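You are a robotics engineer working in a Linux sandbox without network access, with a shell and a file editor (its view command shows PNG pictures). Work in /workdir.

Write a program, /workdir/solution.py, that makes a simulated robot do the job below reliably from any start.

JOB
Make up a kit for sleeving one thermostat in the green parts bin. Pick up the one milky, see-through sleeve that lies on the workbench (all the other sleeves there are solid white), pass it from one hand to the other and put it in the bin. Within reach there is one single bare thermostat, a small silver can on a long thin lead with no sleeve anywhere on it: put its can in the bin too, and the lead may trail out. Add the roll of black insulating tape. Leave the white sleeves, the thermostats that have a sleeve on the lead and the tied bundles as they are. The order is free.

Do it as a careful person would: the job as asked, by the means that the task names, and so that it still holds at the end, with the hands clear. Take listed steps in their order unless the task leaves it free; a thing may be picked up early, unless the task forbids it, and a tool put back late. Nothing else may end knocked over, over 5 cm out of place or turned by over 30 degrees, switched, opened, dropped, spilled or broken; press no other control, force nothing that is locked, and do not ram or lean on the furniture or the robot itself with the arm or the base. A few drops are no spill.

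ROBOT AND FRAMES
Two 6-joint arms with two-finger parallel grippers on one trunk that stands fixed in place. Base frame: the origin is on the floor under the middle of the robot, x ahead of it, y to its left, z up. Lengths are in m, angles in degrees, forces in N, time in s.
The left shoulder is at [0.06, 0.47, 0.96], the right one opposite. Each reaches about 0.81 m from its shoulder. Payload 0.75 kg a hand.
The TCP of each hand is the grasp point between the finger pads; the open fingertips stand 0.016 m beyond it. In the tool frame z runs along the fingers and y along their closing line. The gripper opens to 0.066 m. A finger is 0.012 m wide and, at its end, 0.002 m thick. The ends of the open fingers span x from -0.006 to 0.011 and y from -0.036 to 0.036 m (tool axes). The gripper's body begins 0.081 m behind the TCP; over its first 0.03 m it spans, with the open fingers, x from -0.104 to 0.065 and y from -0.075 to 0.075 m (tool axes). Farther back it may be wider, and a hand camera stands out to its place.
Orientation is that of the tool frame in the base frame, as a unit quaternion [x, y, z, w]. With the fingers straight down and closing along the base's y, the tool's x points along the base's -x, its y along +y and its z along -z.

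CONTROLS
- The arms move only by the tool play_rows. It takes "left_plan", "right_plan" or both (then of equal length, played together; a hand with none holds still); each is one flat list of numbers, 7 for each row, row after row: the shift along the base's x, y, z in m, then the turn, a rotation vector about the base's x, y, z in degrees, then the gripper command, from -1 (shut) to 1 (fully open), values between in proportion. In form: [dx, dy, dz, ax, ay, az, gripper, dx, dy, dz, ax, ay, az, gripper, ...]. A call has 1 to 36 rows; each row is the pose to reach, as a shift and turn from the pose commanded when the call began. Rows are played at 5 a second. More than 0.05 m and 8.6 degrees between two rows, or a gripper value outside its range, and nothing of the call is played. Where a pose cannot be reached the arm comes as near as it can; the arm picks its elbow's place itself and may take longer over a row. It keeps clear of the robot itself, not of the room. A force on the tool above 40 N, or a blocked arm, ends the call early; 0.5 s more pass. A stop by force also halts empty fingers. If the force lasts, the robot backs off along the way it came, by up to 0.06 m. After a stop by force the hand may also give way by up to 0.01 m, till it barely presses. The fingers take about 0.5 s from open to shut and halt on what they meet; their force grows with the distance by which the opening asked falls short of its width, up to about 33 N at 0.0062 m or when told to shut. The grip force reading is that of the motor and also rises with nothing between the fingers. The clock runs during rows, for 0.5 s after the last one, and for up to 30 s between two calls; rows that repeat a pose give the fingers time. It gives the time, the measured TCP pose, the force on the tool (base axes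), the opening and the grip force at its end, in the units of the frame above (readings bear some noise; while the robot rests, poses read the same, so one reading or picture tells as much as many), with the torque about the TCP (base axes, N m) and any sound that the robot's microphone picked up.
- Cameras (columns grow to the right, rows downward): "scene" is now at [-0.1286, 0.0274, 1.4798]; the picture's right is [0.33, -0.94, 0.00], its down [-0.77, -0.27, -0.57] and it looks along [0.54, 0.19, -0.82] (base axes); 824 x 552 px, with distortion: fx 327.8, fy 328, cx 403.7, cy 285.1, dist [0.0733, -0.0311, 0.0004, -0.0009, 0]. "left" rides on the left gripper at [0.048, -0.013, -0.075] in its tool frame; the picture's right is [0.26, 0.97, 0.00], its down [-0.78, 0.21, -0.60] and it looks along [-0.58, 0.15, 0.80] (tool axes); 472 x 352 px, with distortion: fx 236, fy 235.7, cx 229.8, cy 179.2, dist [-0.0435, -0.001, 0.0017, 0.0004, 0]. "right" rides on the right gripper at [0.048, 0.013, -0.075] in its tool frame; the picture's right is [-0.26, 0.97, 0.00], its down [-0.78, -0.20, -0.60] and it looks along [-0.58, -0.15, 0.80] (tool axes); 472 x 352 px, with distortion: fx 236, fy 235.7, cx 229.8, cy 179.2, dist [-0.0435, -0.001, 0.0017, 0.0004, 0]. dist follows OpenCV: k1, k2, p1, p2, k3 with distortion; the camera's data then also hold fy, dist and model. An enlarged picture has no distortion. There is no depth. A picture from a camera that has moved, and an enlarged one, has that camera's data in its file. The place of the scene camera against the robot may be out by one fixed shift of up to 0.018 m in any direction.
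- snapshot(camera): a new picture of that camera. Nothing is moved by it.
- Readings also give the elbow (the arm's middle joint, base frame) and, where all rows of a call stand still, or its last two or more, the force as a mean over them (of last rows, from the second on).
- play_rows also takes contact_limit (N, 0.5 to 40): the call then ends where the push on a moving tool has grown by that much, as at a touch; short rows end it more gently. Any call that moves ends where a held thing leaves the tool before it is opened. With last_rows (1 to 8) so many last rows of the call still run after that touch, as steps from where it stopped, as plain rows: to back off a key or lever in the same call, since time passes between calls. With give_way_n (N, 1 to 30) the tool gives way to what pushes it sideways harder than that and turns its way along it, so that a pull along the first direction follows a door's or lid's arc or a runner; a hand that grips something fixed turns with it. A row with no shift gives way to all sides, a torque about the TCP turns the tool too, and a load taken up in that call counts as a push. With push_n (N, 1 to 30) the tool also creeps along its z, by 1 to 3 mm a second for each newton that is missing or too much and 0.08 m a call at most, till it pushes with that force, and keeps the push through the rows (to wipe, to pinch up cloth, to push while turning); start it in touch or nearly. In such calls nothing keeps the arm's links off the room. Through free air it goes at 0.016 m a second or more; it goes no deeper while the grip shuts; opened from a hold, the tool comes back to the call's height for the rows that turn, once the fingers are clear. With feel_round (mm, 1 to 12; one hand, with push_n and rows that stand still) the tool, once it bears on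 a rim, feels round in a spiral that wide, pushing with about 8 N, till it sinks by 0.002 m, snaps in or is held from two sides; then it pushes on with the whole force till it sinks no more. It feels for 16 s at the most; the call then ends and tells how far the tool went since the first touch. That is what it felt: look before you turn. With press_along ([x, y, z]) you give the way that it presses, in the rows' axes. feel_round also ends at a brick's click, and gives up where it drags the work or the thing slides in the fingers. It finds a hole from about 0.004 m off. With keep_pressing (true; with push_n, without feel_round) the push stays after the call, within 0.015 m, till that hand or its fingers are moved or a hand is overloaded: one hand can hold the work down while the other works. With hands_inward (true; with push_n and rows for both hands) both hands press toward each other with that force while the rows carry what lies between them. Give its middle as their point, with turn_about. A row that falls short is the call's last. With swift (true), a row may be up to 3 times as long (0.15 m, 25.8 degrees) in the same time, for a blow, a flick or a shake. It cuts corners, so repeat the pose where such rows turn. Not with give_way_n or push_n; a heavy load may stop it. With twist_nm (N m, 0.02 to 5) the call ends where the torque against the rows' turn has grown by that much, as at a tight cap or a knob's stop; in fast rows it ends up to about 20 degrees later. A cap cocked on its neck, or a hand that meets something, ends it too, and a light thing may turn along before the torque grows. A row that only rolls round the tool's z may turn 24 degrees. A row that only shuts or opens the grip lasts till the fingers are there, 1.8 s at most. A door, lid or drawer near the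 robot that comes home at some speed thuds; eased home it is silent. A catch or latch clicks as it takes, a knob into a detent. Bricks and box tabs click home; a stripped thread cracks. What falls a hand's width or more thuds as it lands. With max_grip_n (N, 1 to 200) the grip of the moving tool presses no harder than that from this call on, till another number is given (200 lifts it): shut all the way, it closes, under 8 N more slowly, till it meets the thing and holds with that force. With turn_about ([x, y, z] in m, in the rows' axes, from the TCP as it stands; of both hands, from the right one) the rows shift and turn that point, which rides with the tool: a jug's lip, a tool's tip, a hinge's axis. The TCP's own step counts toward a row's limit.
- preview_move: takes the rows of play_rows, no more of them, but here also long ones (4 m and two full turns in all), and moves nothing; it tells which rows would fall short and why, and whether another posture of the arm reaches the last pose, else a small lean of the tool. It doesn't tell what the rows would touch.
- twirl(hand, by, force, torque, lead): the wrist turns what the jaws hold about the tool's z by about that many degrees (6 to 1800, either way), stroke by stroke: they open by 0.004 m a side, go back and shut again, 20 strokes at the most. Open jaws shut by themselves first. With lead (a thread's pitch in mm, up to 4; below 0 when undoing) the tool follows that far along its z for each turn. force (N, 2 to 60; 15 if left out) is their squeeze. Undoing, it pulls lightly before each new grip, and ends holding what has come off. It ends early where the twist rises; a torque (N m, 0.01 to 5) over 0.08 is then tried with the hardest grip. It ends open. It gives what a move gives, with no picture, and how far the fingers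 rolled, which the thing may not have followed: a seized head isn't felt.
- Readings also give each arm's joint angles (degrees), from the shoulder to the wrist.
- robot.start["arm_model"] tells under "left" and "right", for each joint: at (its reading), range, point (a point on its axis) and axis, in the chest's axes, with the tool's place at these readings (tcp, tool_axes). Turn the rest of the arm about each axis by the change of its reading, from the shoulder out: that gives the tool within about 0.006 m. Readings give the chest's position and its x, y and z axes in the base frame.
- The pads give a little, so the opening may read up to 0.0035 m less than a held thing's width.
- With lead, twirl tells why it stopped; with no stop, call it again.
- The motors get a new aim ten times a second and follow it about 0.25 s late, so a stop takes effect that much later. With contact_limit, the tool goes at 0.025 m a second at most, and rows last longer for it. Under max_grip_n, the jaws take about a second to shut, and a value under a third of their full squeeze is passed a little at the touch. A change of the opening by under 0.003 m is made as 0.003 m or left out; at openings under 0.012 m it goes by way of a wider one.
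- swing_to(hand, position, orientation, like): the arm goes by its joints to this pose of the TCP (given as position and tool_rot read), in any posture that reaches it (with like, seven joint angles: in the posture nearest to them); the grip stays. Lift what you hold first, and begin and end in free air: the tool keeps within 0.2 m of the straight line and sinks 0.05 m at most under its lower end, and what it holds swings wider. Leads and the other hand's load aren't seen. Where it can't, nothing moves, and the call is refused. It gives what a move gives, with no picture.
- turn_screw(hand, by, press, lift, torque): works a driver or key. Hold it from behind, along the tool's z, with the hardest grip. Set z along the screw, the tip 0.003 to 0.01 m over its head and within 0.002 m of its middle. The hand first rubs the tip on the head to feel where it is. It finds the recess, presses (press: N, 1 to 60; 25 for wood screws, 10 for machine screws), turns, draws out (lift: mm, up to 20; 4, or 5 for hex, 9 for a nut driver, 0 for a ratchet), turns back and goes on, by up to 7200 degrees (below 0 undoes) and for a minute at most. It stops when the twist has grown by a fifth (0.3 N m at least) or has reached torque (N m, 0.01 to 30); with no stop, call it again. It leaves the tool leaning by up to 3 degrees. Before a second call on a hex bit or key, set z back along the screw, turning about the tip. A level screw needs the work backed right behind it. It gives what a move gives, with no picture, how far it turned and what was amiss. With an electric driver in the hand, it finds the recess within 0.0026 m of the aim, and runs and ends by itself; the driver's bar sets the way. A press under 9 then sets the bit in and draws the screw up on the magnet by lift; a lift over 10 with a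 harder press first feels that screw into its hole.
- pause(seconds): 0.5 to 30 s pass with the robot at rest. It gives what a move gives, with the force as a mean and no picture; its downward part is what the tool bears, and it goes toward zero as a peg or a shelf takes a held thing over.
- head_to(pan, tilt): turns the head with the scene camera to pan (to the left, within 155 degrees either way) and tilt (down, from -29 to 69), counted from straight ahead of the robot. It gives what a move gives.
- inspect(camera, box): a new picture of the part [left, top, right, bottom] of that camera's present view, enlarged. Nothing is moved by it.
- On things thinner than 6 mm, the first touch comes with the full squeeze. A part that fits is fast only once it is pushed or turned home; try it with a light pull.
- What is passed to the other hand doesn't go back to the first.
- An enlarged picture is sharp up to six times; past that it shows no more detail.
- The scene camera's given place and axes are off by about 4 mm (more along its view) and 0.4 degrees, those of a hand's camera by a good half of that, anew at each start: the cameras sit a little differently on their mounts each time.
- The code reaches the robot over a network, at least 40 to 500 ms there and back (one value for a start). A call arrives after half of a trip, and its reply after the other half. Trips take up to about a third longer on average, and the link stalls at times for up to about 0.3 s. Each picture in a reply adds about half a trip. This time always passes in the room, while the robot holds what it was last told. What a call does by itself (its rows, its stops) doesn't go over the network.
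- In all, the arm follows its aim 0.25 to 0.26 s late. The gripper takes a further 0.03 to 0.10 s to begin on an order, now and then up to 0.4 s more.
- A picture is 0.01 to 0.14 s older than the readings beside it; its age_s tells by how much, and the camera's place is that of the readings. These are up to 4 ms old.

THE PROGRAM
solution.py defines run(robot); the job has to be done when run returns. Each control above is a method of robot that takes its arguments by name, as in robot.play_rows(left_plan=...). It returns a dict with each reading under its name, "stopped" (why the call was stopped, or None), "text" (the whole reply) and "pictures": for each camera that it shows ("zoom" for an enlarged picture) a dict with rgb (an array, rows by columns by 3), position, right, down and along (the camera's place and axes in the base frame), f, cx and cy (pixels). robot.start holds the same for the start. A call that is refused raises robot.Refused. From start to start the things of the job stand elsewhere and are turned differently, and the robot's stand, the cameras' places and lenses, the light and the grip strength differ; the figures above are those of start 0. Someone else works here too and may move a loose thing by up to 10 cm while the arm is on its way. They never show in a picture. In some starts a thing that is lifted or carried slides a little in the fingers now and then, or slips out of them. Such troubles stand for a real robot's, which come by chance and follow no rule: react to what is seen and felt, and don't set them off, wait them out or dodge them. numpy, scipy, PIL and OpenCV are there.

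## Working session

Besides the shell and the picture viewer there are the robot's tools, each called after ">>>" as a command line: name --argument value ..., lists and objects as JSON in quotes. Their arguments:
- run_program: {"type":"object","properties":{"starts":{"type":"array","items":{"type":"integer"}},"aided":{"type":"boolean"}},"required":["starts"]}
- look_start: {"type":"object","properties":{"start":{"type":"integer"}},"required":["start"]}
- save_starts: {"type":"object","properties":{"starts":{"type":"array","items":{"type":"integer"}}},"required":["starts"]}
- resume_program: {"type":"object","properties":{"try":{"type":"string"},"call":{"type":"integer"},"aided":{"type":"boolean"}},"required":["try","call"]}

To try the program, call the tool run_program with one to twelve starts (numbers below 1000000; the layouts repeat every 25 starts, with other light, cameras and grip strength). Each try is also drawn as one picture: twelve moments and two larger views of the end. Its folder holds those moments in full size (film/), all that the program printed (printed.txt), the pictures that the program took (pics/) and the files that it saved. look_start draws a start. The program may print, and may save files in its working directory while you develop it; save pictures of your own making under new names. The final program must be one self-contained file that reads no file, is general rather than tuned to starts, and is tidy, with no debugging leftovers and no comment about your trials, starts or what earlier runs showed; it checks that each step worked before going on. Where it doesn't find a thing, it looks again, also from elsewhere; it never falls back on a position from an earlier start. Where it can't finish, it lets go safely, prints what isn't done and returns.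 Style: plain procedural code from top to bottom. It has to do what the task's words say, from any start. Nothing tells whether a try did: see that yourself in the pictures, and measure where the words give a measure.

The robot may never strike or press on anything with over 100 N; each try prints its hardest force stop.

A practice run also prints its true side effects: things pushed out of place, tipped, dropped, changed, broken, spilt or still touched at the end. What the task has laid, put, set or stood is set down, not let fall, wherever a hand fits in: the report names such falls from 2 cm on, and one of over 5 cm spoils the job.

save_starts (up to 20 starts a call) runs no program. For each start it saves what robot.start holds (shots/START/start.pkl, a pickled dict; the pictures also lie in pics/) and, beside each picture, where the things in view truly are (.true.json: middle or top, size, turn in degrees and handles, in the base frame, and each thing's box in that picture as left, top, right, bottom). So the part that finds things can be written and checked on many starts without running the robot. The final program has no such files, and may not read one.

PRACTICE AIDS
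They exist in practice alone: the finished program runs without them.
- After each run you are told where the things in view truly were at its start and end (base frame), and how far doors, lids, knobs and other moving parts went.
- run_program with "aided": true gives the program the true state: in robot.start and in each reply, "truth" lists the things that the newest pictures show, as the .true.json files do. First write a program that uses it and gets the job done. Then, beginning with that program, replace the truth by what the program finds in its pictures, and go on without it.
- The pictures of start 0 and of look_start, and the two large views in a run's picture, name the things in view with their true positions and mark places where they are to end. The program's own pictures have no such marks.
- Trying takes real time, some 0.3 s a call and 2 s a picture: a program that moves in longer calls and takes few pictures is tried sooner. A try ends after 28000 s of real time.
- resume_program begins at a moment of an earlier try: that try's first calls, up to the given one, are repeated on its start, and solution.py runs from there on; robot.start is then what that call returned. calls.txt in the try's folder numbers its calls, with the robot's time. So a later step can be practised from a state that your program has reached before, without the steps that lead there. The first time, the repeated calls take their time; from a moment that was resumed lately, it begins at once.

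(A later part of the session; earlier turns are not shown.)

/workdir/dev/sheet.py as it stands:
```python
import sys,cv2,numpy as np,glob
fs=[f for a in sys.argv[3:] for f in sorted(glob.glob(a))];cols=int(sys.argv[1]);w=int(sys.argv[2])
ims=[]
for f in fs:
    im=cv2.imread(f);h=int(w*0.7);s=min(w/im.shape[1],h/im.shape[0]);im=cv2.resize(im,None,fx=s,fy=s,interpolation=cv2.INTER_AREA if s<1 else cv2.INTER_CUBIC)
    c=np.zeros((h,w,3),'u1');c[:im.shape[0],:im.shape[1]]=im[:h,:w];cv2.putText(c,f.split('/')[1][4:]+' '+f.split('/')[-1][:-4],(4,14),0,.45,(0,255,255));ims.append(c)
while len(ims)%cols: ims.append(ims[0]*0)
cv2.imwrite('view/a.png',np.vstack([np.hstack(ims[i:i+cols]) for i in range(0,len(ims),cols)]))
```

>>> run_program --starts '[109,112,114,120,127,130,132,135,141,142,153,236]'

```text
start 109: the program ran to its end; ended at 364 s after 143 calls; force stops 0; side effects: none; picture: runs/047_start109/film.png
truly, at the start (base frame, m): milky sleeve middle [0.524, 0.14, 0.782], turned -90.0 degrees; green parts bin middle [0.58, -0.02, 0.842], turned -90.0 degrees; thermostat middle [0.617, 0.164, 0.789], turned -104.0 degrees; insulating tape middle [0.462, 0.143, 0.789], turned 11.0 degrees; half-sleeved thermostat middle [0.402, 0.071, 0.789], turned 4.0 degrees; sleeved thermostat middle [0.438, 0.227, 0.789], turned -102.0 degrees; lead wire middle [0.39, 0.303, 0.782]; half-fitted sleeve middle [0.382, 0.313, 0.782], turned 84.0 degrees; sleeved thermostat middle [0.472, 0.243, 0.789], turned -82.0 degrees; sleeved thermostat middle [0.463, 0.286, 0.789], turned -76.0 degrees; fitted sleeve middle [0.491, 0.225, 0.785], turned 5.0 degrees; sleeved thermostat middle [0.451, 0.33, 0.789], turned -90.0 degrees; sleeved thermostat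 middle [0.489, 0.272, 0.789], turned -130.0 degrees; fitted sleeve middle [0.526, 0.253, 0.785], turned 12.0 degrees; wide sleeve bundle middle [0.429, -0.328, 0.809], turned -90.0 degrees; fitted sleeve middle [0.537, 0.248, 0.788], turned -19.0 degrees
truly, at the end (base frame, m): milky sleeve middle [0.557, -0.005, 0.786], turned 126.0 degrees; green parts bin middle [0.58, -0.02, 0.842], turned -90.0 degrees; thermostat middle [0.546, -0.005, 0.807], turned -113.0 degrees; insulating tape middle [0.53, -0.026, 0.793], turned -2.0 degrees; wide sleeve bundle middle [0.429, -0.328, 0.809], turned -90.0 degrees; half-fitted sleeve middle [0.382, 0.313, 0.782], turned 84.0 degrees; lead wire middle [0.39, 0.303, 0.782]; sleeved thermostat middle [0.451, 0.33, 0.789], turned -90.0 degrees; sleeved thermostat middle [0.463, 0.286, 0.789], turned -76.0 degrees; sleeve middle [0.52, 0.483, 0.782], turned -44.0 degrees; sleeve middle [0.523, 0.462, 0.782], turned 132.0 degrees; sleeve middle [0.518, 0.389, 0.782], turned -157.0 degrees; fitted sleeve middle [0.504, 0.322, 0.785], turned -13.0 degrees; sleeved thermostat middle [0.438, 0.227, 0.789], turned -102.0 degrees; sleeve middle [0.547, 0.482, 0.784], turned -40.0 degrees; sleeved thermostat middle [0.489, 0.272, 0.789], turned -130.0 degrees

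start 112: the program ran to its end; ended at 383 s after 136 calls; force stops 0; side effects: none; picture: runs/047_start112/film.png
truly, at the start (base frame, m): milky sleeve middle [0.524, 0.14, 0.782], turned -90.0 degrees; green parts bin middle [0.58, -0.02, 0.842], turned -90.0 degrees; thermostat middle [0.617, 0.164, 0.789], turned -104.0 degrees; insulating tape middle [0.451, 0.138, 0.789], turned -171.0 degrees; sleeved thermostat middle [0.438, 0.227, 0.789], turned -102.0 degrees; half-sleeved thermostat middle [0.402, 0.071, 0.789], turned 4.0 degrees; lead wire middle [0.39, 0.303, 0.782]; half-fitted sleeve middle [0.382, 0.313, 0.782], turned 84.0 degrees; sleeved thermostat middle [0.472, 0.243, 0.789], turned -82.0 degrees; sleeved thermostat middle [0.463, 0.286, 0.789], turned -76.0 degrees; fitted sleeve middle [0.491, 0.225, 0.785], turned 5.0 degrees; sleeved thermostat middle [0.489, 0.272, 0.789], turned -130.0 degrees; sleeved thermostat middle [0.451, 0.33, 0.789], turned -90.0 degrees; fitted sleeve middle [0.526, 0.253, 0.785], turned 12.0 degrees; fitted sleeve middle [0.537, 0.248, 0.788], turned -20.0 degrees; fitted sleeve middle [0.517, 0.29, 0.785], turned 0.0 degrees
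truly, at the end (base frame, m): milky sleeve middle [0.547, 0.001, 0.786], turned 118.0 degrees; green parts bin middle [0.58, -0.02, 0.842], turned -90.0 degrees; thermostat middle [0.533, 0.005, 0.794], turned -122.0 degrees; insulating tape middle [0.525, -0.048, 0.793], turned 158.0 degrees; wide sleeve bundle middle [0.428, -0.328, 0.809], turned -90.0 degrees; half-fitted sleeve middle [0.382, 0.313, 0.782], turned 84.0 degrees; lead wire middle [0.39, 0.303, 0.782]; sleeved thermostat middle [0.451, 0.33, 0.789], turned -90.0 degrees; sleeved thermostat middle [0.463, 0.286, 0.789], turned -76.0 degrees; sleeve middle [0.52, 0.483, 0.782], turned -44.0 degrees; sleeve middle [0.524, 0.462, 0.782], turned 132.0 degrees; sleeve middle [0.518, 0.389, 0.782], turned -157.0 degrees; fitted sleeve middle [0.504, 0.322, 0.785], turned -13.0 degrees; sleeved thermostat middle [0.438, 0.227, 0.789], turned -102.0 degrees; sleeve middle [0.547, 0.482, 0.784], turned -40.0 degrees; sleeved thermostat middle [0.489, 0.272, 0.789], turned -130.0 degrees

start 114: the program ran to its end; ended at 392 s after 144 calls; force stops 0; side effects: none; picture: runs/047_start114/film.png
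truly, at the start (base frame, m): milky sleeve middle [0.524, 0.09, 0.782], turned -90.0 degrees; green parts bin middle [0.58, -0.07, 0.842], turned -90.0 degrees; thermostat middle [0.617, 0.114, 0.789], turned -104.0 degrees; insulating tape middle [0.467, 0.084, 0.789], turned -108.0 degrees; half-fitted sleeve middle [0.382, 0.263, 0.782], turned 84.0 degrees; lead wire middle [0.39, 0.253, 0.782]; sleeved thermostat middle [0.438, 0.177, 0.789], turned -102.0 degrees; half-sleeved thermostat middle [0.402, 0.021, 0.789], turned 4.0 degrees; sleeved thermostat middle [0.463, 0.236, 0.789], turned -76.0 degrees; sleeved thermostat middle [0.472, 0.193, 0.789], turned -82.0 degrees; sleeved thermostat middle [0.451, 0.28, 0.789], turned -90.0 degrees; sleeved thermostat middle [0.489, 0.222, 0.789], turned -130.0 degrees; fitted sleeve middle [0.491, 0.175, 0.785], turned 5.0 degrees; fitted sleeve middle [0.504, 0.272, 0.785], turned -13.0 degrees; fitted sleeve middle [0.517, 0.24, 0.785], turned 0.0 degrees; fitted sleeve middle [0.526, 0.203, 0.785], turned 12.0 degrees
truly, at the end (base frame, m): milky sleeve middle [0.561, -0.085, 0.786], turned 131.0 degrees; green parts bin middle [0.58, -0.07, 0.842], turned -90.0 degrees; thermostat middle [0.523, -0.061, 0.791], turned -127.0 degrees; insulating tape middle [0.576, -0.091, 0.798], turned 173.0 degrees; wide sleeve bundle middle [0.429, -0.378, 0.809], turned -90.0 degrees; half-fitted sleeve middle [0.382, 0.263, 0.782], turned 84.0 degrees; lead wire middle [0.39, 0.253, 0.782]; sleeved thermostat middle [0.451, 0.28, 0.789], turned -90.0 degrees; sleeve middle [0.52, 0.433, 0.782], turned -44.0 degrees; sleeve middle [0.523, 0.412, 0.782], turned 132.0 degrees; sleeve middle [0.518, 0.339, 0.782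], turned -157.0 degrees; sleeve middle [0.547, 0.432, 0.784], turned -40.0 degrees; sleeve middle [0.547, 0.468, 0.782], turned 168.0 degrees; sleeved thermostat middle [0.463, 0.236, 0.789], turned -76.0 degrees; sleeve middle [0.556, 0.432, 0.782], turned -45.0 degrees; fitted sleeve middle [0.504, 0.272, 0.785], turned -13.0 degrees

start 120: the program ran to its end; ended at 386 s after 137 calls; force stops 1, the hardest at 40 N; side effects: none; picture: runs/047_start120/film.png
truly, at the start (base frame, m): milky sleeve middle [0.524, 0.09, 0.782], turned -90.0 degrees; green parts bin middle [0.58, -0.07, 0.842], turned -90.0 degrees; thermostat middle [0.617, 0.114, 0.789], turned -104.0 degrees; insulating tape middle [0.44, 0.102, 0.789], turned 86.0 degrees; half-sleeved thermostat middle [0.402, 0.021, 0.789], turned 4.0 degrees; sleeved thermostat middle [0.438, 0.177, 0.789], turned -102.0 degrees; lead wire middle [0.39, 0.253, 0.782]; half-fitted sleeve middle [0.382, 0.263, 0.782], turned 84.0 degrees; sleeved thermostat middle [0.472, 0.193, 0.789], turned -82.0 degrees; sleeved thermostat middle [0.463, 0.236, 0.789], turned -76.0 degrees; fitted sleeve middle [0.491, 0.175, 0.785], turned 5.0 degrees; sleeved thermostat middle [0.489, 0.222, 0.789], turned -130.0 degrees; sleeved thermostat middle [0.451, 0.28, 0.789], turned -90.0 degrees; fitted sleeve middle [0.526, 0.203, 0.785], turned 12.0 degrees; fitted sleeve middle [0.537, 0.198, 0.788], turned -20.0 degrees; fitted sleeve middle [0.517, 0.24, 0.785], turned 0.0 degrees
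truly, at the end (base frame, m): milky sleeve middle [0.543, -0.066, 0.786], turned 131.0 degrees; green parts bin middle [0.58, -0.07, 0.842], turned -90.0 degrees; thermostat middle [0.523, -0.078, 0.81], turned -91.0 degrees; insulating tape middle [0.544, -0.09, 0.797], turned 68.0 degrees; wide sleeve bundle middle [0.428, -0.378, 0.809], turned -90.0 degrees; half-fitted sleeve middle [0.382, 0.263, 0.782], turned 84.0 degrees; lead wire middle [0.39, 0.253, 0.782]; sleeved thermostat middle [0.451, 0.28, 0.789], turned -90.0 degrees; sleeve middle [0.52, 0.433, 0.782], turned -44.0 degrees; sleeve middle [0.524, 0.412, 0.782], turned 132.0 degrees; sleeve middle [0.547, 0.432, 0.784], turned -40.0 degrees; sleeve middle [0.518, 0.339, 0.782], turned -157.0 degrees; sleeve middle [0.547, 0.468, 0.782], turned 168.0 degrees; sleeved thermostat middle [0.463, 0.236, 0.789], turned -76.0 degrees; sleeve middle [0.556, 0.432, 0.782], turned -45.0 degrees

start 127: the program ran to its end; ended at 550 s after 183 calls; force stops 6, the hardest at 40 N; side effects: none; picture: runs/047_start127/film.png
truly, at the start (base frame, m): milky sleeve middle [0.524, 0.19, 0.782], turned -90.0 degrees; green parts bin middle [0.58, 0.03, 0.842], turned -90.0 degrees; thermostat middle [0.617, 0.214, 0.789], turned -104.0 degrees; insulating tape middle [0.442, 0.198, 0.789], turned 175.0 degrees; sleeved thermostat middle [0.438, 0.277, 0.789], turned -102.0 degrees; lead wire middle [0.39, 0.353, 0.782]; half-fitted sleeve middle [0.382, 0.363, 0.782], turned 84.0 degrees; sleeved thermostat middle [0.472, 0.293, 0.789], turned -82.0 degrees; wide sleeve bundle middle [0.428, -0.278, 0.809], turned -90.0 degrees; sleeved thermostat middle [0.463, 0.336,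 0.789], turned -76.0 degrees; half-sleeved thermostat middle [0.402, 0.121, 0.789], turned 4.0 degrees; sleeved thermostat middle [0.451, 0.38, 0.789], turned -90.0 degrees; sleeved thermostat middle [0.489, 0.322, 0.789], turned -130.0 degrees; fitted sleeve middle [0.491, 0.275, 0.785], turned 5.0 degrees; fitted sleeve middle [0.526, 0.303, 0.785], turned 12.0 degrees; fitted sleeve middle [0.517, 0.34, 0.785], turned 0.0 degrees
truly, at the end (base frame, m): milky sleeve middle [0.511, 0.038, 0.786], turned 72.0 degrees; green parts bin middle [0.58, 0.03, 0.842], turned -90.0 degrees; thermostat middle [0.528, 0.054, 0.792], turned -109.0 degrees; insulating tape middle [0.519, 0.009, 0.797], turned 87.0 degrees; half-fitted sleeve middle [0.382, 0.363, 0.782], turned 84.0 degrees; lead wire middle [0.39, 0.353, 0.782]; wide sleeve bundle middle [0.428, -0.278, 0.809], turned -90.0 degrees; sleeved thermostat middle [0.451, 0.38, 0.789], turned -90.0 degrees; sleeved thermostat middle [0.463, 0.336, 0.789], turned -76.0 degrees; sleeved thermostat middle [0.438, 0.277, 0.789], turned -102.0 degrees; fitted sleeve middle [0.504, 0.372, 0.785], turned -13.0 degrees; sleeved thermostat middle [0.489, 0.322, 0.789], turned -130.0 degrees; sleeve middle [0.518, 0.439, 0.782], turned -157.0 degrees; sleeved thermostat middle [0.472, 0.293, 0.789], turned -82.0 degrees; sleeve middle [0.524, 0.512, 0.782], turned 132.0 degrees; sleeve middle [0.52, 0.533, 0.782], turned -44.0 degrees

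start 130: the program ran to its end; ended at 399 s after 137 calls; force stops 0; side effects: none; picture: runs/047_start130/film.png
truly, at the start (base frame, m): milky sleeve middle [0.574, 0.14, 0.782], turned -90.0 degrees; green parts bin middle [0.63, -0.02, 0.842], turned -90.0 degrees; thermostat middle [0.667, 0.164, 0.789], turned -104.0 degrees; insulating tape middle [0.497, 0.131, 0.789], turned 24.0 degrees; lead wire middle [0.44, 0.303, 0.782]; sleeved thermostat middle [0.488, 0.227, 0.789], turned -102.0 degrees; half-fitted sleeve middle [0.432, 0.313, 0.782], turned 84.0 degrees; half-sleeved thermostat middle [0.452, 0.071, 0.789], turned 4.0 degrees; sleeved thermostat middle [0.522, 0.243, 0.789], turned -82.0 degrees; sleeved thermostat middle [0.513, 0.286, 0.789], turned -76.0 degrees; sleeved thermostat middle [0.501, 0.33, 0.789], turned -90.0 degrees; fitted sleeve middle [0.541, 0.225, 0.785], turned 5.0 degrees; sleeved thermostat middle [0.539, 0.272, 0.789], turned -130.0 degrees; fitted sleeve middle [0.576, 0.253, 0.785], turned 12.0 degrees; fitted sleeve middle [0.567, 0.29, 0.785], turned 0.0 degrees; fitted sleeve middle [0.554, 0.322, 0.785], turned -13.0 degrees
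truly, at the end (base frame, m): milky sleeve middle [0.6, -0.015, 0.786], turned 89.0 degrees; green parts bin middle [0.63, -0.02, 0.842], turned -90.0 degrees; thermostat middle [0.571, -0.012, 0.788], turned -120.0 degrees; insulating tape middle [0.615, -0.017, 0.797], turned -23.0 degrees; wide sleeve bundle middle [0.479, -0.328, 0.809], turned -90.0 degrees; half-fitted sleeve middle [0.432, 0.313, 0.782], turned 84.0 degrees; lead wire middle [0.44, 0.303, 0.782]; sleeved thermostat middle [0.501, 0.33, 0.789], turned -90.0 degrees; sleeved thermostat middle [0.513, 0.286, 0.789], turned -76.0 degrees

start 132: the program ran to its end; ended at 384 s after 136 calls; force stops 0; side effects: none; picture: runs/047_start132/film.png
truly, at the start (base frame, m): milky sleeve middle [0.524, 0.19, 0.782], turned -90.0 degrees; green parts bin middle [0.58, 0.03, 0.842], turned -90.0 degrees; thermostat middle [0.617, 0.214, 0.789], turned -104.0 degrees; insulating tape middle [0.462, 0.189, 0.789], turned 153.0 degrees; half-sleeved thermostat middle [0.402, 0.121, 0.789], turned 4.0 degrees; sleeved thermostat middle [0.438, 0.277, 0.789], turned -102.0 degrees; lead wire middle [0.39, 0.353, 0.782]; sleeved thermostat middle [0.472, 0.293, 0.789], turned -82.0 degrees; half-fitted sleeve middle [0.382, 0.363, 0.782], turned 84.0 degrees; fitted sleeve middle [0.491, 0.275, 0.785], turned 5.0 degrees; sleeved thermostat middle [0.463, 0.336, 0.789], turned -76.0 degrees; sleeved thermostat middle [0.489, 0.322, 0.789], turned -130.0 degrees; sleeved thermostat middle [0.451, 0.38, 0.789], turned -90.0 degrees; fitted sleeve middle [0.526, 0.303, 0.785], turned 12.0 degrees; fitted sleeve middle [0.537, 0.298, 0.788], turned -19.0 degrees; fitted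 sleeve middle [0.517, 0.34, 0.785], turned 0.0 degrees
truly, at the end (base frame, m): milky sleeve middle [0.526, 0.047, 0.786], turned 81.0 degrees; green parts bin middle [0.58, 0.03, 0.842], turned -90.0 degrees; thermostat middle [0.528, 0.05, 0.793], turned -90.0 degrees; insulating tape middle [0.524, 0.004, 0.796], turned 99.0 degrees; half-fitted sleeve middle [0.382, 0.363, 0.782], turned 84.0 degrees; lead wire middle [0.39, 0.353, 0.782]; sleeved thermostat middle [0.451, 0.38, 0.789], turned -90.0 degrees; wide sleeve bundle middle [0.429, -0.278, 0.809], turned -90.0 degrees; sleeved thermostat middle [0.463, 0.336, 0.789], turned -76.0 degrees; sleeved thermostat middle [0.438, 0.277, 0.789], turned -102.0 degrees; fitted sleeve middle [0.504, 0.372, 0.785], turned -13.0 degrees; sleeve middle [0.518, 0.439, 0.782], turned -157.0 degrees; sleeved thermostat middle [0.489, 0.322, 0.789], turned -130.0 degrees; sleeved thermostat middle [0.472, 0.293, 0.789], turned -82.0 degrees; sleeve middle [0.523, 0.512, 0.782], turned 132.0 degrees; sleeve middle [0.52, 0.533, 0.782], turned -44.0 degrees

start 135: the program ran to its end; ended at 358 s after 136 calls; force stops 0; side effects: none; picture: runs/047_start135/film.png
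truly, at the start (base frame, m): milky sleeve middle [0.514, 0.189, 0.782], turned -82.0 degrees; green parts bin middle [0.58, 0.03, 0.842], turned -90.0 degrees; thermostat middle [0.617, 0.214, 0.789], turned -104.0 degrees; insulating tape middle [0.446, 0.199, 0.789], turned -77.0 degrees; sleeved thermostat middle [0.438, 0.277, 0.789], turned -102.0 degrees; sleeved thermostat middle [0.472, 0.293, 0.789], turned -82.0 degrees; lead wire middle [0.39, 0.353, 0.782]; sleeved thermostat middle [0.463, 0.336, 0.789], turned -76.0 degrees; half-fitted sleeve middle [0.382, 0.363, 0.782], turned 84.0 degrees; sleeved thermostat middle [0.489, 0.322, 0.789], turned -130.0 degrees; sleeved thermostat middle [0.451, 0.38, 0.789], turned -90.0 degrees; fitted sleeve middle [0.491, 0.275, 0.785], turned 5.0 degrees; fitted sleeve middle [0.517, 0.34, 0.785], turned 0.0 degrees; fitted sleeve middle [0.526, 0.303, 0.785], turned 12.0 degrees; fitted sleeve middle [0.537, 0.298, 0.788], turned -19.0 degrees; fitted sleeve middle [0.504, 0.372, 0.785], turned -13.0 degrees
truly, at the end (base frame, m): green parts bin middle [0.58, 0.03, 0.842], turned -90.0 degrees; thermostat middle [0.518, 0.039, 0.791], turned -113.0 degrees; insulating tape middle [0.549, 0.009, 0.793], turned -178.0 degrees; half-fitted sleeve middle [0.382, 0.363, 0.782], turned 84.0 degrees; lead wire middle [0.39, 0.353, 0.782]; sleeved thermostat middle [0.451, 0.38, 0.789], turned -90.0 degrees; wide sleeve bundle middle [0.429, -0.278, 0.809], turned -90.0 degrees; sleeved thermostat middle [0.463, 0.336, 0.789], turned -76.0 degrees; sleeved thermostat middle [0.438, 0.277, 0.789], turned -102.0 degrees; fitted sleeve middle [0.504, 0.372, 0.785], turned -13.0 degrees; sleeve middle [0.518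, 0.439, 0.782], turned -157.0 degrees; sleeved thermostat middle [0.489, 0.322, 0.789], turned -130.0 degrees; sleeved thermostat middle [0.472, 0.293, 0.789], turned -82.0 degrees; sleeve middle [0.523, 0.512, 0.782], turned 132.0 degrees; sleeve middle [0.52, 0.533, 0.782], turned -44.0 degrees; fitted sleeve middle [0.517, 0.34, 0.785], turned 0.0 degrees

start 141: the program ran to its end; ended at 395 s after 136 calls; force stops 0; side effects: none; picture: runs/047_start141/film.png
truly, at the start (base frame, m): milky sleeve middle [0.524, 0.09, 0.782], turned -90.0 degrees; green parts bin middle [0.58, -0.07, 0.842], turned -90.0 degrees; thermostat middle [0.617, 0.114, 0.789], turned -104.0 degrees; insulating tape middle [0.455, 0.081, 0.789], turned -11.0 degrees; half-fitted sleeve middle [0.382, 0.263, 0.782], turned 84.0 degrees; lead wire middle [0.39, 0.253, 0.782]; sleeved thermostat middle [0.438, 0.177, 0.789], turned -102.0 degrees; sleeved thermostat middle [0.463, 0.236, 0.789], turned -76.0 degrees; sleeved thermostat middle [0.472, 0.193, 0.789], turned -82.0 degrees; sleeved thermostat middle [0.451, 0.28, 0.789], turned -90.0 degrees; sleeved thermostat middle [0.489, 0.222, 0.789], turned -130.0 degrees; half-sleeved thermostat middle [0.402, 0.021, 0.789], turned 4.0 degrees; fitted sleeve middle [0.491, 0.175, 0.785], turned 5.0 degrees; fitted sleeve middle [0.504, 0.272, 0.785], turned -13.0 degrees; fitted sleeve middle [0.517, 0.24, 0.785], turned 0.0 degrees; fitted sleeve middle [0.526, 0.203, 0.785], turned 12.0 degrees
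truly, at the end (base frame, m): milky sleeve middle [0.548, -0.09, 0.786], turned 132.0 degrees; green parts bin middle [0.58, -0.07, 0.842], turned -90.0 degrees; thermostat middle [0.528, -0.07, 0.812], turned -108.0 degrees; insulating tape middle [0.534, -0.088, 0.797], turned -65.0 degrees; wide sleeve bundle middle [0.428, -0.378, 0.809], turned -90.0 degrees; half-fitted sleeve middle [0.382, 0.263, 0.782], turned 84.0 degrees; lead wire middle [0.39, 0.253, 0.782]; sleeved thermostat middle [0.451, 0.28, 0.789], turned -90.0 degrees; sleeve middle [0.52, 0.433, 0.782], turned -44.0 degrees; sleeve middle [0.524, 0.412, 0.782], turned 132.0 degrees; sleeve middle [0.518, 0.339, 0.782], turned -157.0 degrees; sleeve middle [0.547, 0.432, 0.784], turned -40.0 degrees; sleeve middle [0.547, 0.468, 0.782], turned 168.0 degrees; sleeved thermostat middle [0.463, 0.236, 0.789], turned -76.0 degrees; sleeve middle [0.556, 0.432, 0.782], turned -45.0 degrees; fitted sleeve middle [0.504, 0.272, 0.785], turned -13.0 degrees

start 142: the program ran to its end; ended at 456 s after 174 calls; force stops 0; side effects: none; picture: runs/047_start142/film.png
truly, at the start (base frame, m): milky sleeve middle [0.574, 0.14, 0.782], turned -90.0 degrees; green parts bin middle [0.63, -0.02, 0.842], turned -90.0 degrees; thermostat middle [0.667, 0.164, 0.789], turned -104.0 degrees; insulating tape middle [0.51, 0.133, 0.789], turned 140.0 degrees; half-fitted sleeve middle [0.432, 0.313, 0.782], turned 84.0 degrees; lead wire middle [0.44, 0.303, 0.782]; sleeved thermostat middle [0.488, 0.227, 0.789], turned -102.0 degrees; sleeved thermostat middle [0.513, 0.286, 0.789], turned -76.0 degrees; sleeved thermostat middle [0.501, 0.329, 0.789], turned -90.0 degrees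; sleeved thermostat middle [0.522, 0.243, 0.789], turned -82.0 degrees; sleeved thermostat middle [0.539, 0.272, 0.789], turned -130.0 degrees; fitted sleeve middle [0.541, 0.225, 0.785], turned 5.0 degrees; half-sleeved thermostat middle [0.452, 0.071, 0.789], turned 4.0 degrees; fitted sleeve middle [0.554, 0.322, 0.785], turned -13.0 degrees; fitted sleeve middle [0.567, 0.29, 0.785], turned 0.0 degrees; fitted sleeve middle [0.576, 0.253, 0.785], turned 12.0 degrees
truly, at the end (base frame, m): milky sleeve middle [0.554, -0.035, 0.786], turned 98.0 degrees; green parts bin middle [0.56, -0.048, 0.842], turned -90.0 degrees; thermostat middle [0.496, -0.038, 0.788], turned -97.0 degrees; insulating tape middle [0.539, -0.038, 0.797], turned 69.0 degrees; wide sleeve bundle middle [0.478, -0.328, 0.809], turned -90.0 degrees; half-fitted sleeve middle [0.432, 0.313, 0.782], turned 84.0 degrees; lead wire middle [0.44, 0.303, 0.782]; sleeved thermostat middle [0.501, 0.329, 0.789], turned -90.0 degrees; sleeved thermostat middle [0.513, 0.286, 0.789], turned -76.0 degrees

start 153: the program ran to its end; ended at 384 s after 140 calls; force stops 0; side effects: milky sleeve was let fall 3 cm into its place; picture: runs/047_start153/film.png
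truly, at the start (base frame, m): milky sleeve middle [0.574, 0.14, 0.782], turned -90.0 degrees; green parts bin middle [0.63, -0.02, 0.842], turned -90.0 degrees; thermostat middle [0.667, 0.164, 0.789], turned -104.0 degrees; insulating tape middle [0.516, 0.137, 0.789], turned -163.0 degrees; half-sleeved thermostat middle [0.452, 0.071, 0.789], turned 4.0 degrees; half-fitted sleeve middle [0.432, 0.313, 0.782], turned 84.0 degrees; lead wire middle [0.44, 0.303, 0.782]; sleeved thermostat middle [0.488, 0.227, 0.789], turned -102.0 degrees; sleeved thermostat middle [0.522, 0.243, 0.789], turned -82.0 degrees; sleeved thermostat middle [0.513, 0.286, 0.789], turned -76.0 degrees; sleeved thermostat middle [0.501, 0.33, 0.789], turned -90.0 degrees; sleeved thermostat middle [0.539, 0.272, 0.789], turned -130.0 degrees; fitted sleeve middle [0.541, 0.225, 0.785], turned 5.0 degrees; wide sleeve bundle middle [0.479, -0.328, 0.809], turned -90.0 degrees
truly, at the end (base frame, m): green parts bin middle [0.63, -0.02, 0.842], turned -90.0 degrees; thermostat middle [0.579, -0.023, 0.788], turned -103.0 degrees; insulating tape middle [0.626, -0.007, 0.793], turned 160.0 degrees; wide sleeve bundle middle [0.479, -0.328, 0.809], turned -90.0 degrees; half-fitted sleeve middle [0.432, 0.313, 0.782], turned 84.0 degrees; lead wire middle [0.44, 0.303, 0.782]; sleeved thermostat middle [0.501, 0.33, 0.789], turned -90.0 degrees; sleeved thermostat middle [0.513, 0.286, 0.789], turned -76.0 degrees

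start 236: the program ran to its end; ended at 440 s after 158 calls; force stops 0; side effects: none; picture: runs/047_start236/film.png
truly, at the start (base frame, m): milky sleeve middle [0.524, 0.04, 0.782], turned -90.0 degrees; green parts bin middle [0.58, -0.12, 0.842], turned -90.0 degrees; thermostat middle [0.617, 0.064, 0.789], turned -104.0 degrees; insulating tape middle [0.466, 0.048, 0.789], turned -96.0 degrees; half-sleeved thermostat middle [0.402, -0.029, 0.789], turned 4.0 degrees; lead wire middle [0.39, 0.203, 0.782]; half-fitted sleeve middle [0.382, 0.213, 0.782], turned 84.0 degrees; sleeved thermostat middle [0.438, 0.127, 0.789], turned -102.0 degrees; sleeved thermostat middle [0.472, 0.143, 0.789], turned -82.0 degrees; sleeved thermostat middle [0.463, 0.186, 0.789], turned -76.0 degrees; sleeved thermostat middle [0.451, 0.23, 0.789], turned -90.0 degrees; fitted sleeve middle [0.491, 0.125, 0.785], turned 5.0 degrees; sleeved thermostat middle [0.489, 0.172, 0.789], turned -130.0 degrees; fitted sleeve middle [0.526, 0.153, 0.785], turned 12.0 degrees; fitted sleeve middle [0.517, 0.19, 0.785], turned 0.0 degrees; fitted sleeve middle [0.504, 0.222, 0.785], turned -13.0 degrees
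truly, at the end (base frame, m): milky sleeve middle [0.564, -0.129, 0.79], turned 102.0 degrees; green parts bin middle [0.58, -0.12, 0.842], turned -90.0 degrees; thermostat middle [0.521, -0.102, 0.788], turned -124.0 degrees; insulating tape middle [0.592, -0.101, 0.793], turned -86.0 degrees; wide sleeve bundle middle [0.429, -0.428, 0.809], turned -90.0 degrees; sleeve middle [0.52, 0.383, 0.782], turned -44.0 degrees; half-fitted sleeve middle [0.382, 0.213, 0.782], turned 84.0 degrees; sleeve middle [0.523, 0.362, 0.782], turned 132.0 degrees; lead wire middle [0.39, 0.203, 0.782]; sleeve middle [0.547, 0.418, 0.782], turned 168.0 degrees; sleeved thermostat middle [0.451, 0.23, 0.789], turned -90.0 degrees; sleeve middle [0.547, 0.382, 0.784], turned -40.0 degrees; sleeve middle [0.56, 0.504, 0.782], turned -28.0 degrees
```

```bash
cd /workdir && for d in runs/047_start*; do echo "$d: $(cat $d/printed.txt | head -3)"; done; python3 dev/sheet.py 4 400 $(for d in runs/047_start*; do ls $d/pics/*_right.png | tail -1; done); cmp solution.py runs/047_start236/solution.py && echo "solution.py is the file that ran"
```

```text
runs/047_start109: 
runs/047_start112: 
runs/047_start114: 
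runs/047_start120: 
runs/047_start127: 
runs/047_start130: 
runs/047_start132: 
runs/047_start135: 
runs/047_start141: 
runs/047_start142: 
runs/047_start153: 
runs/047_start236: 
solution.py is the file that ran
```

View /workdir/view/a.png

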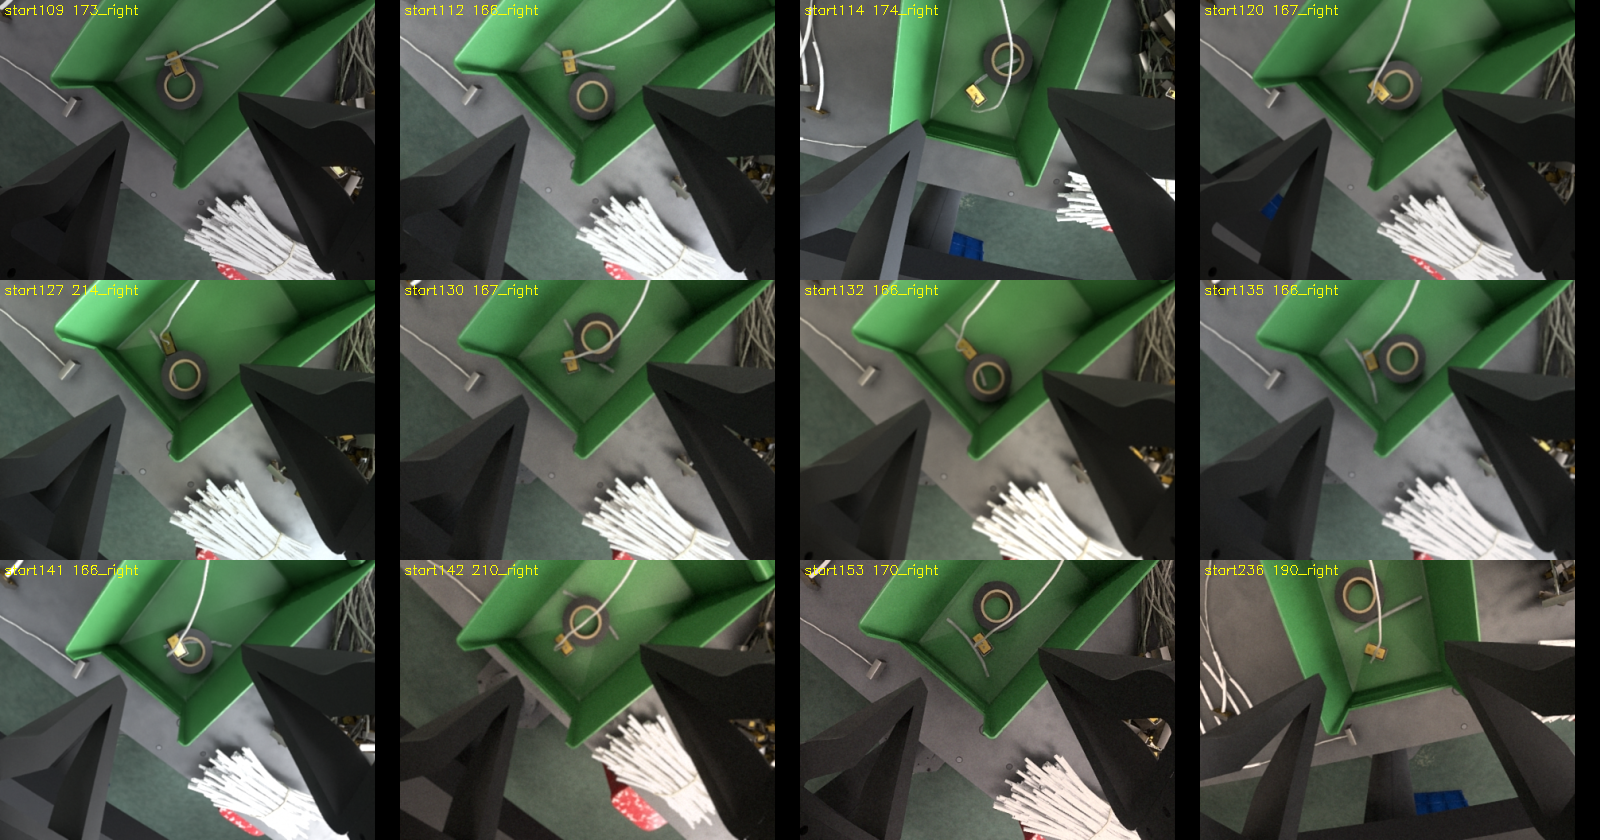

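View /workdir/runs/047_start127/film.png

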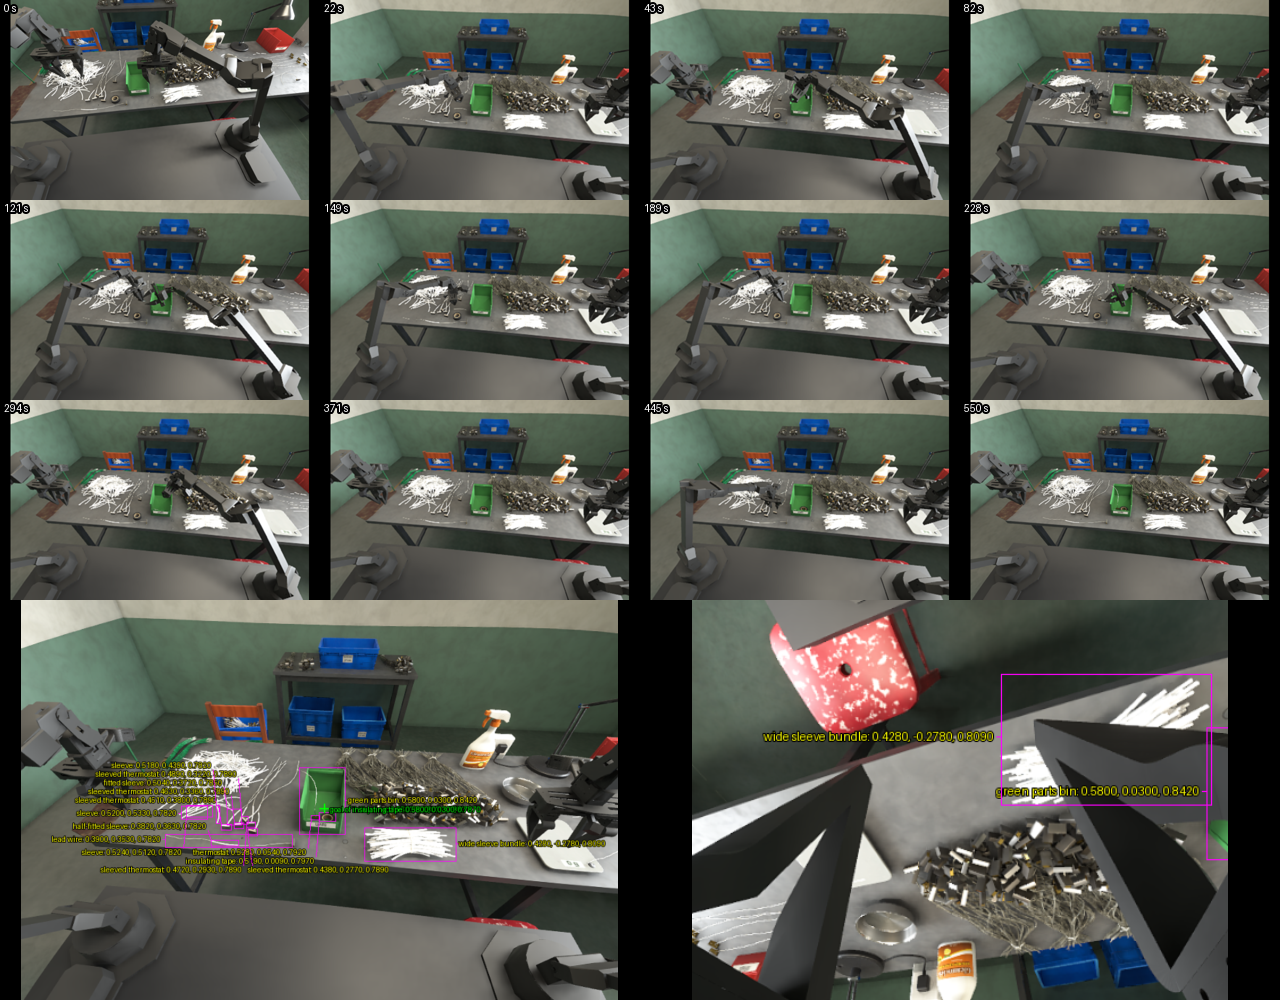

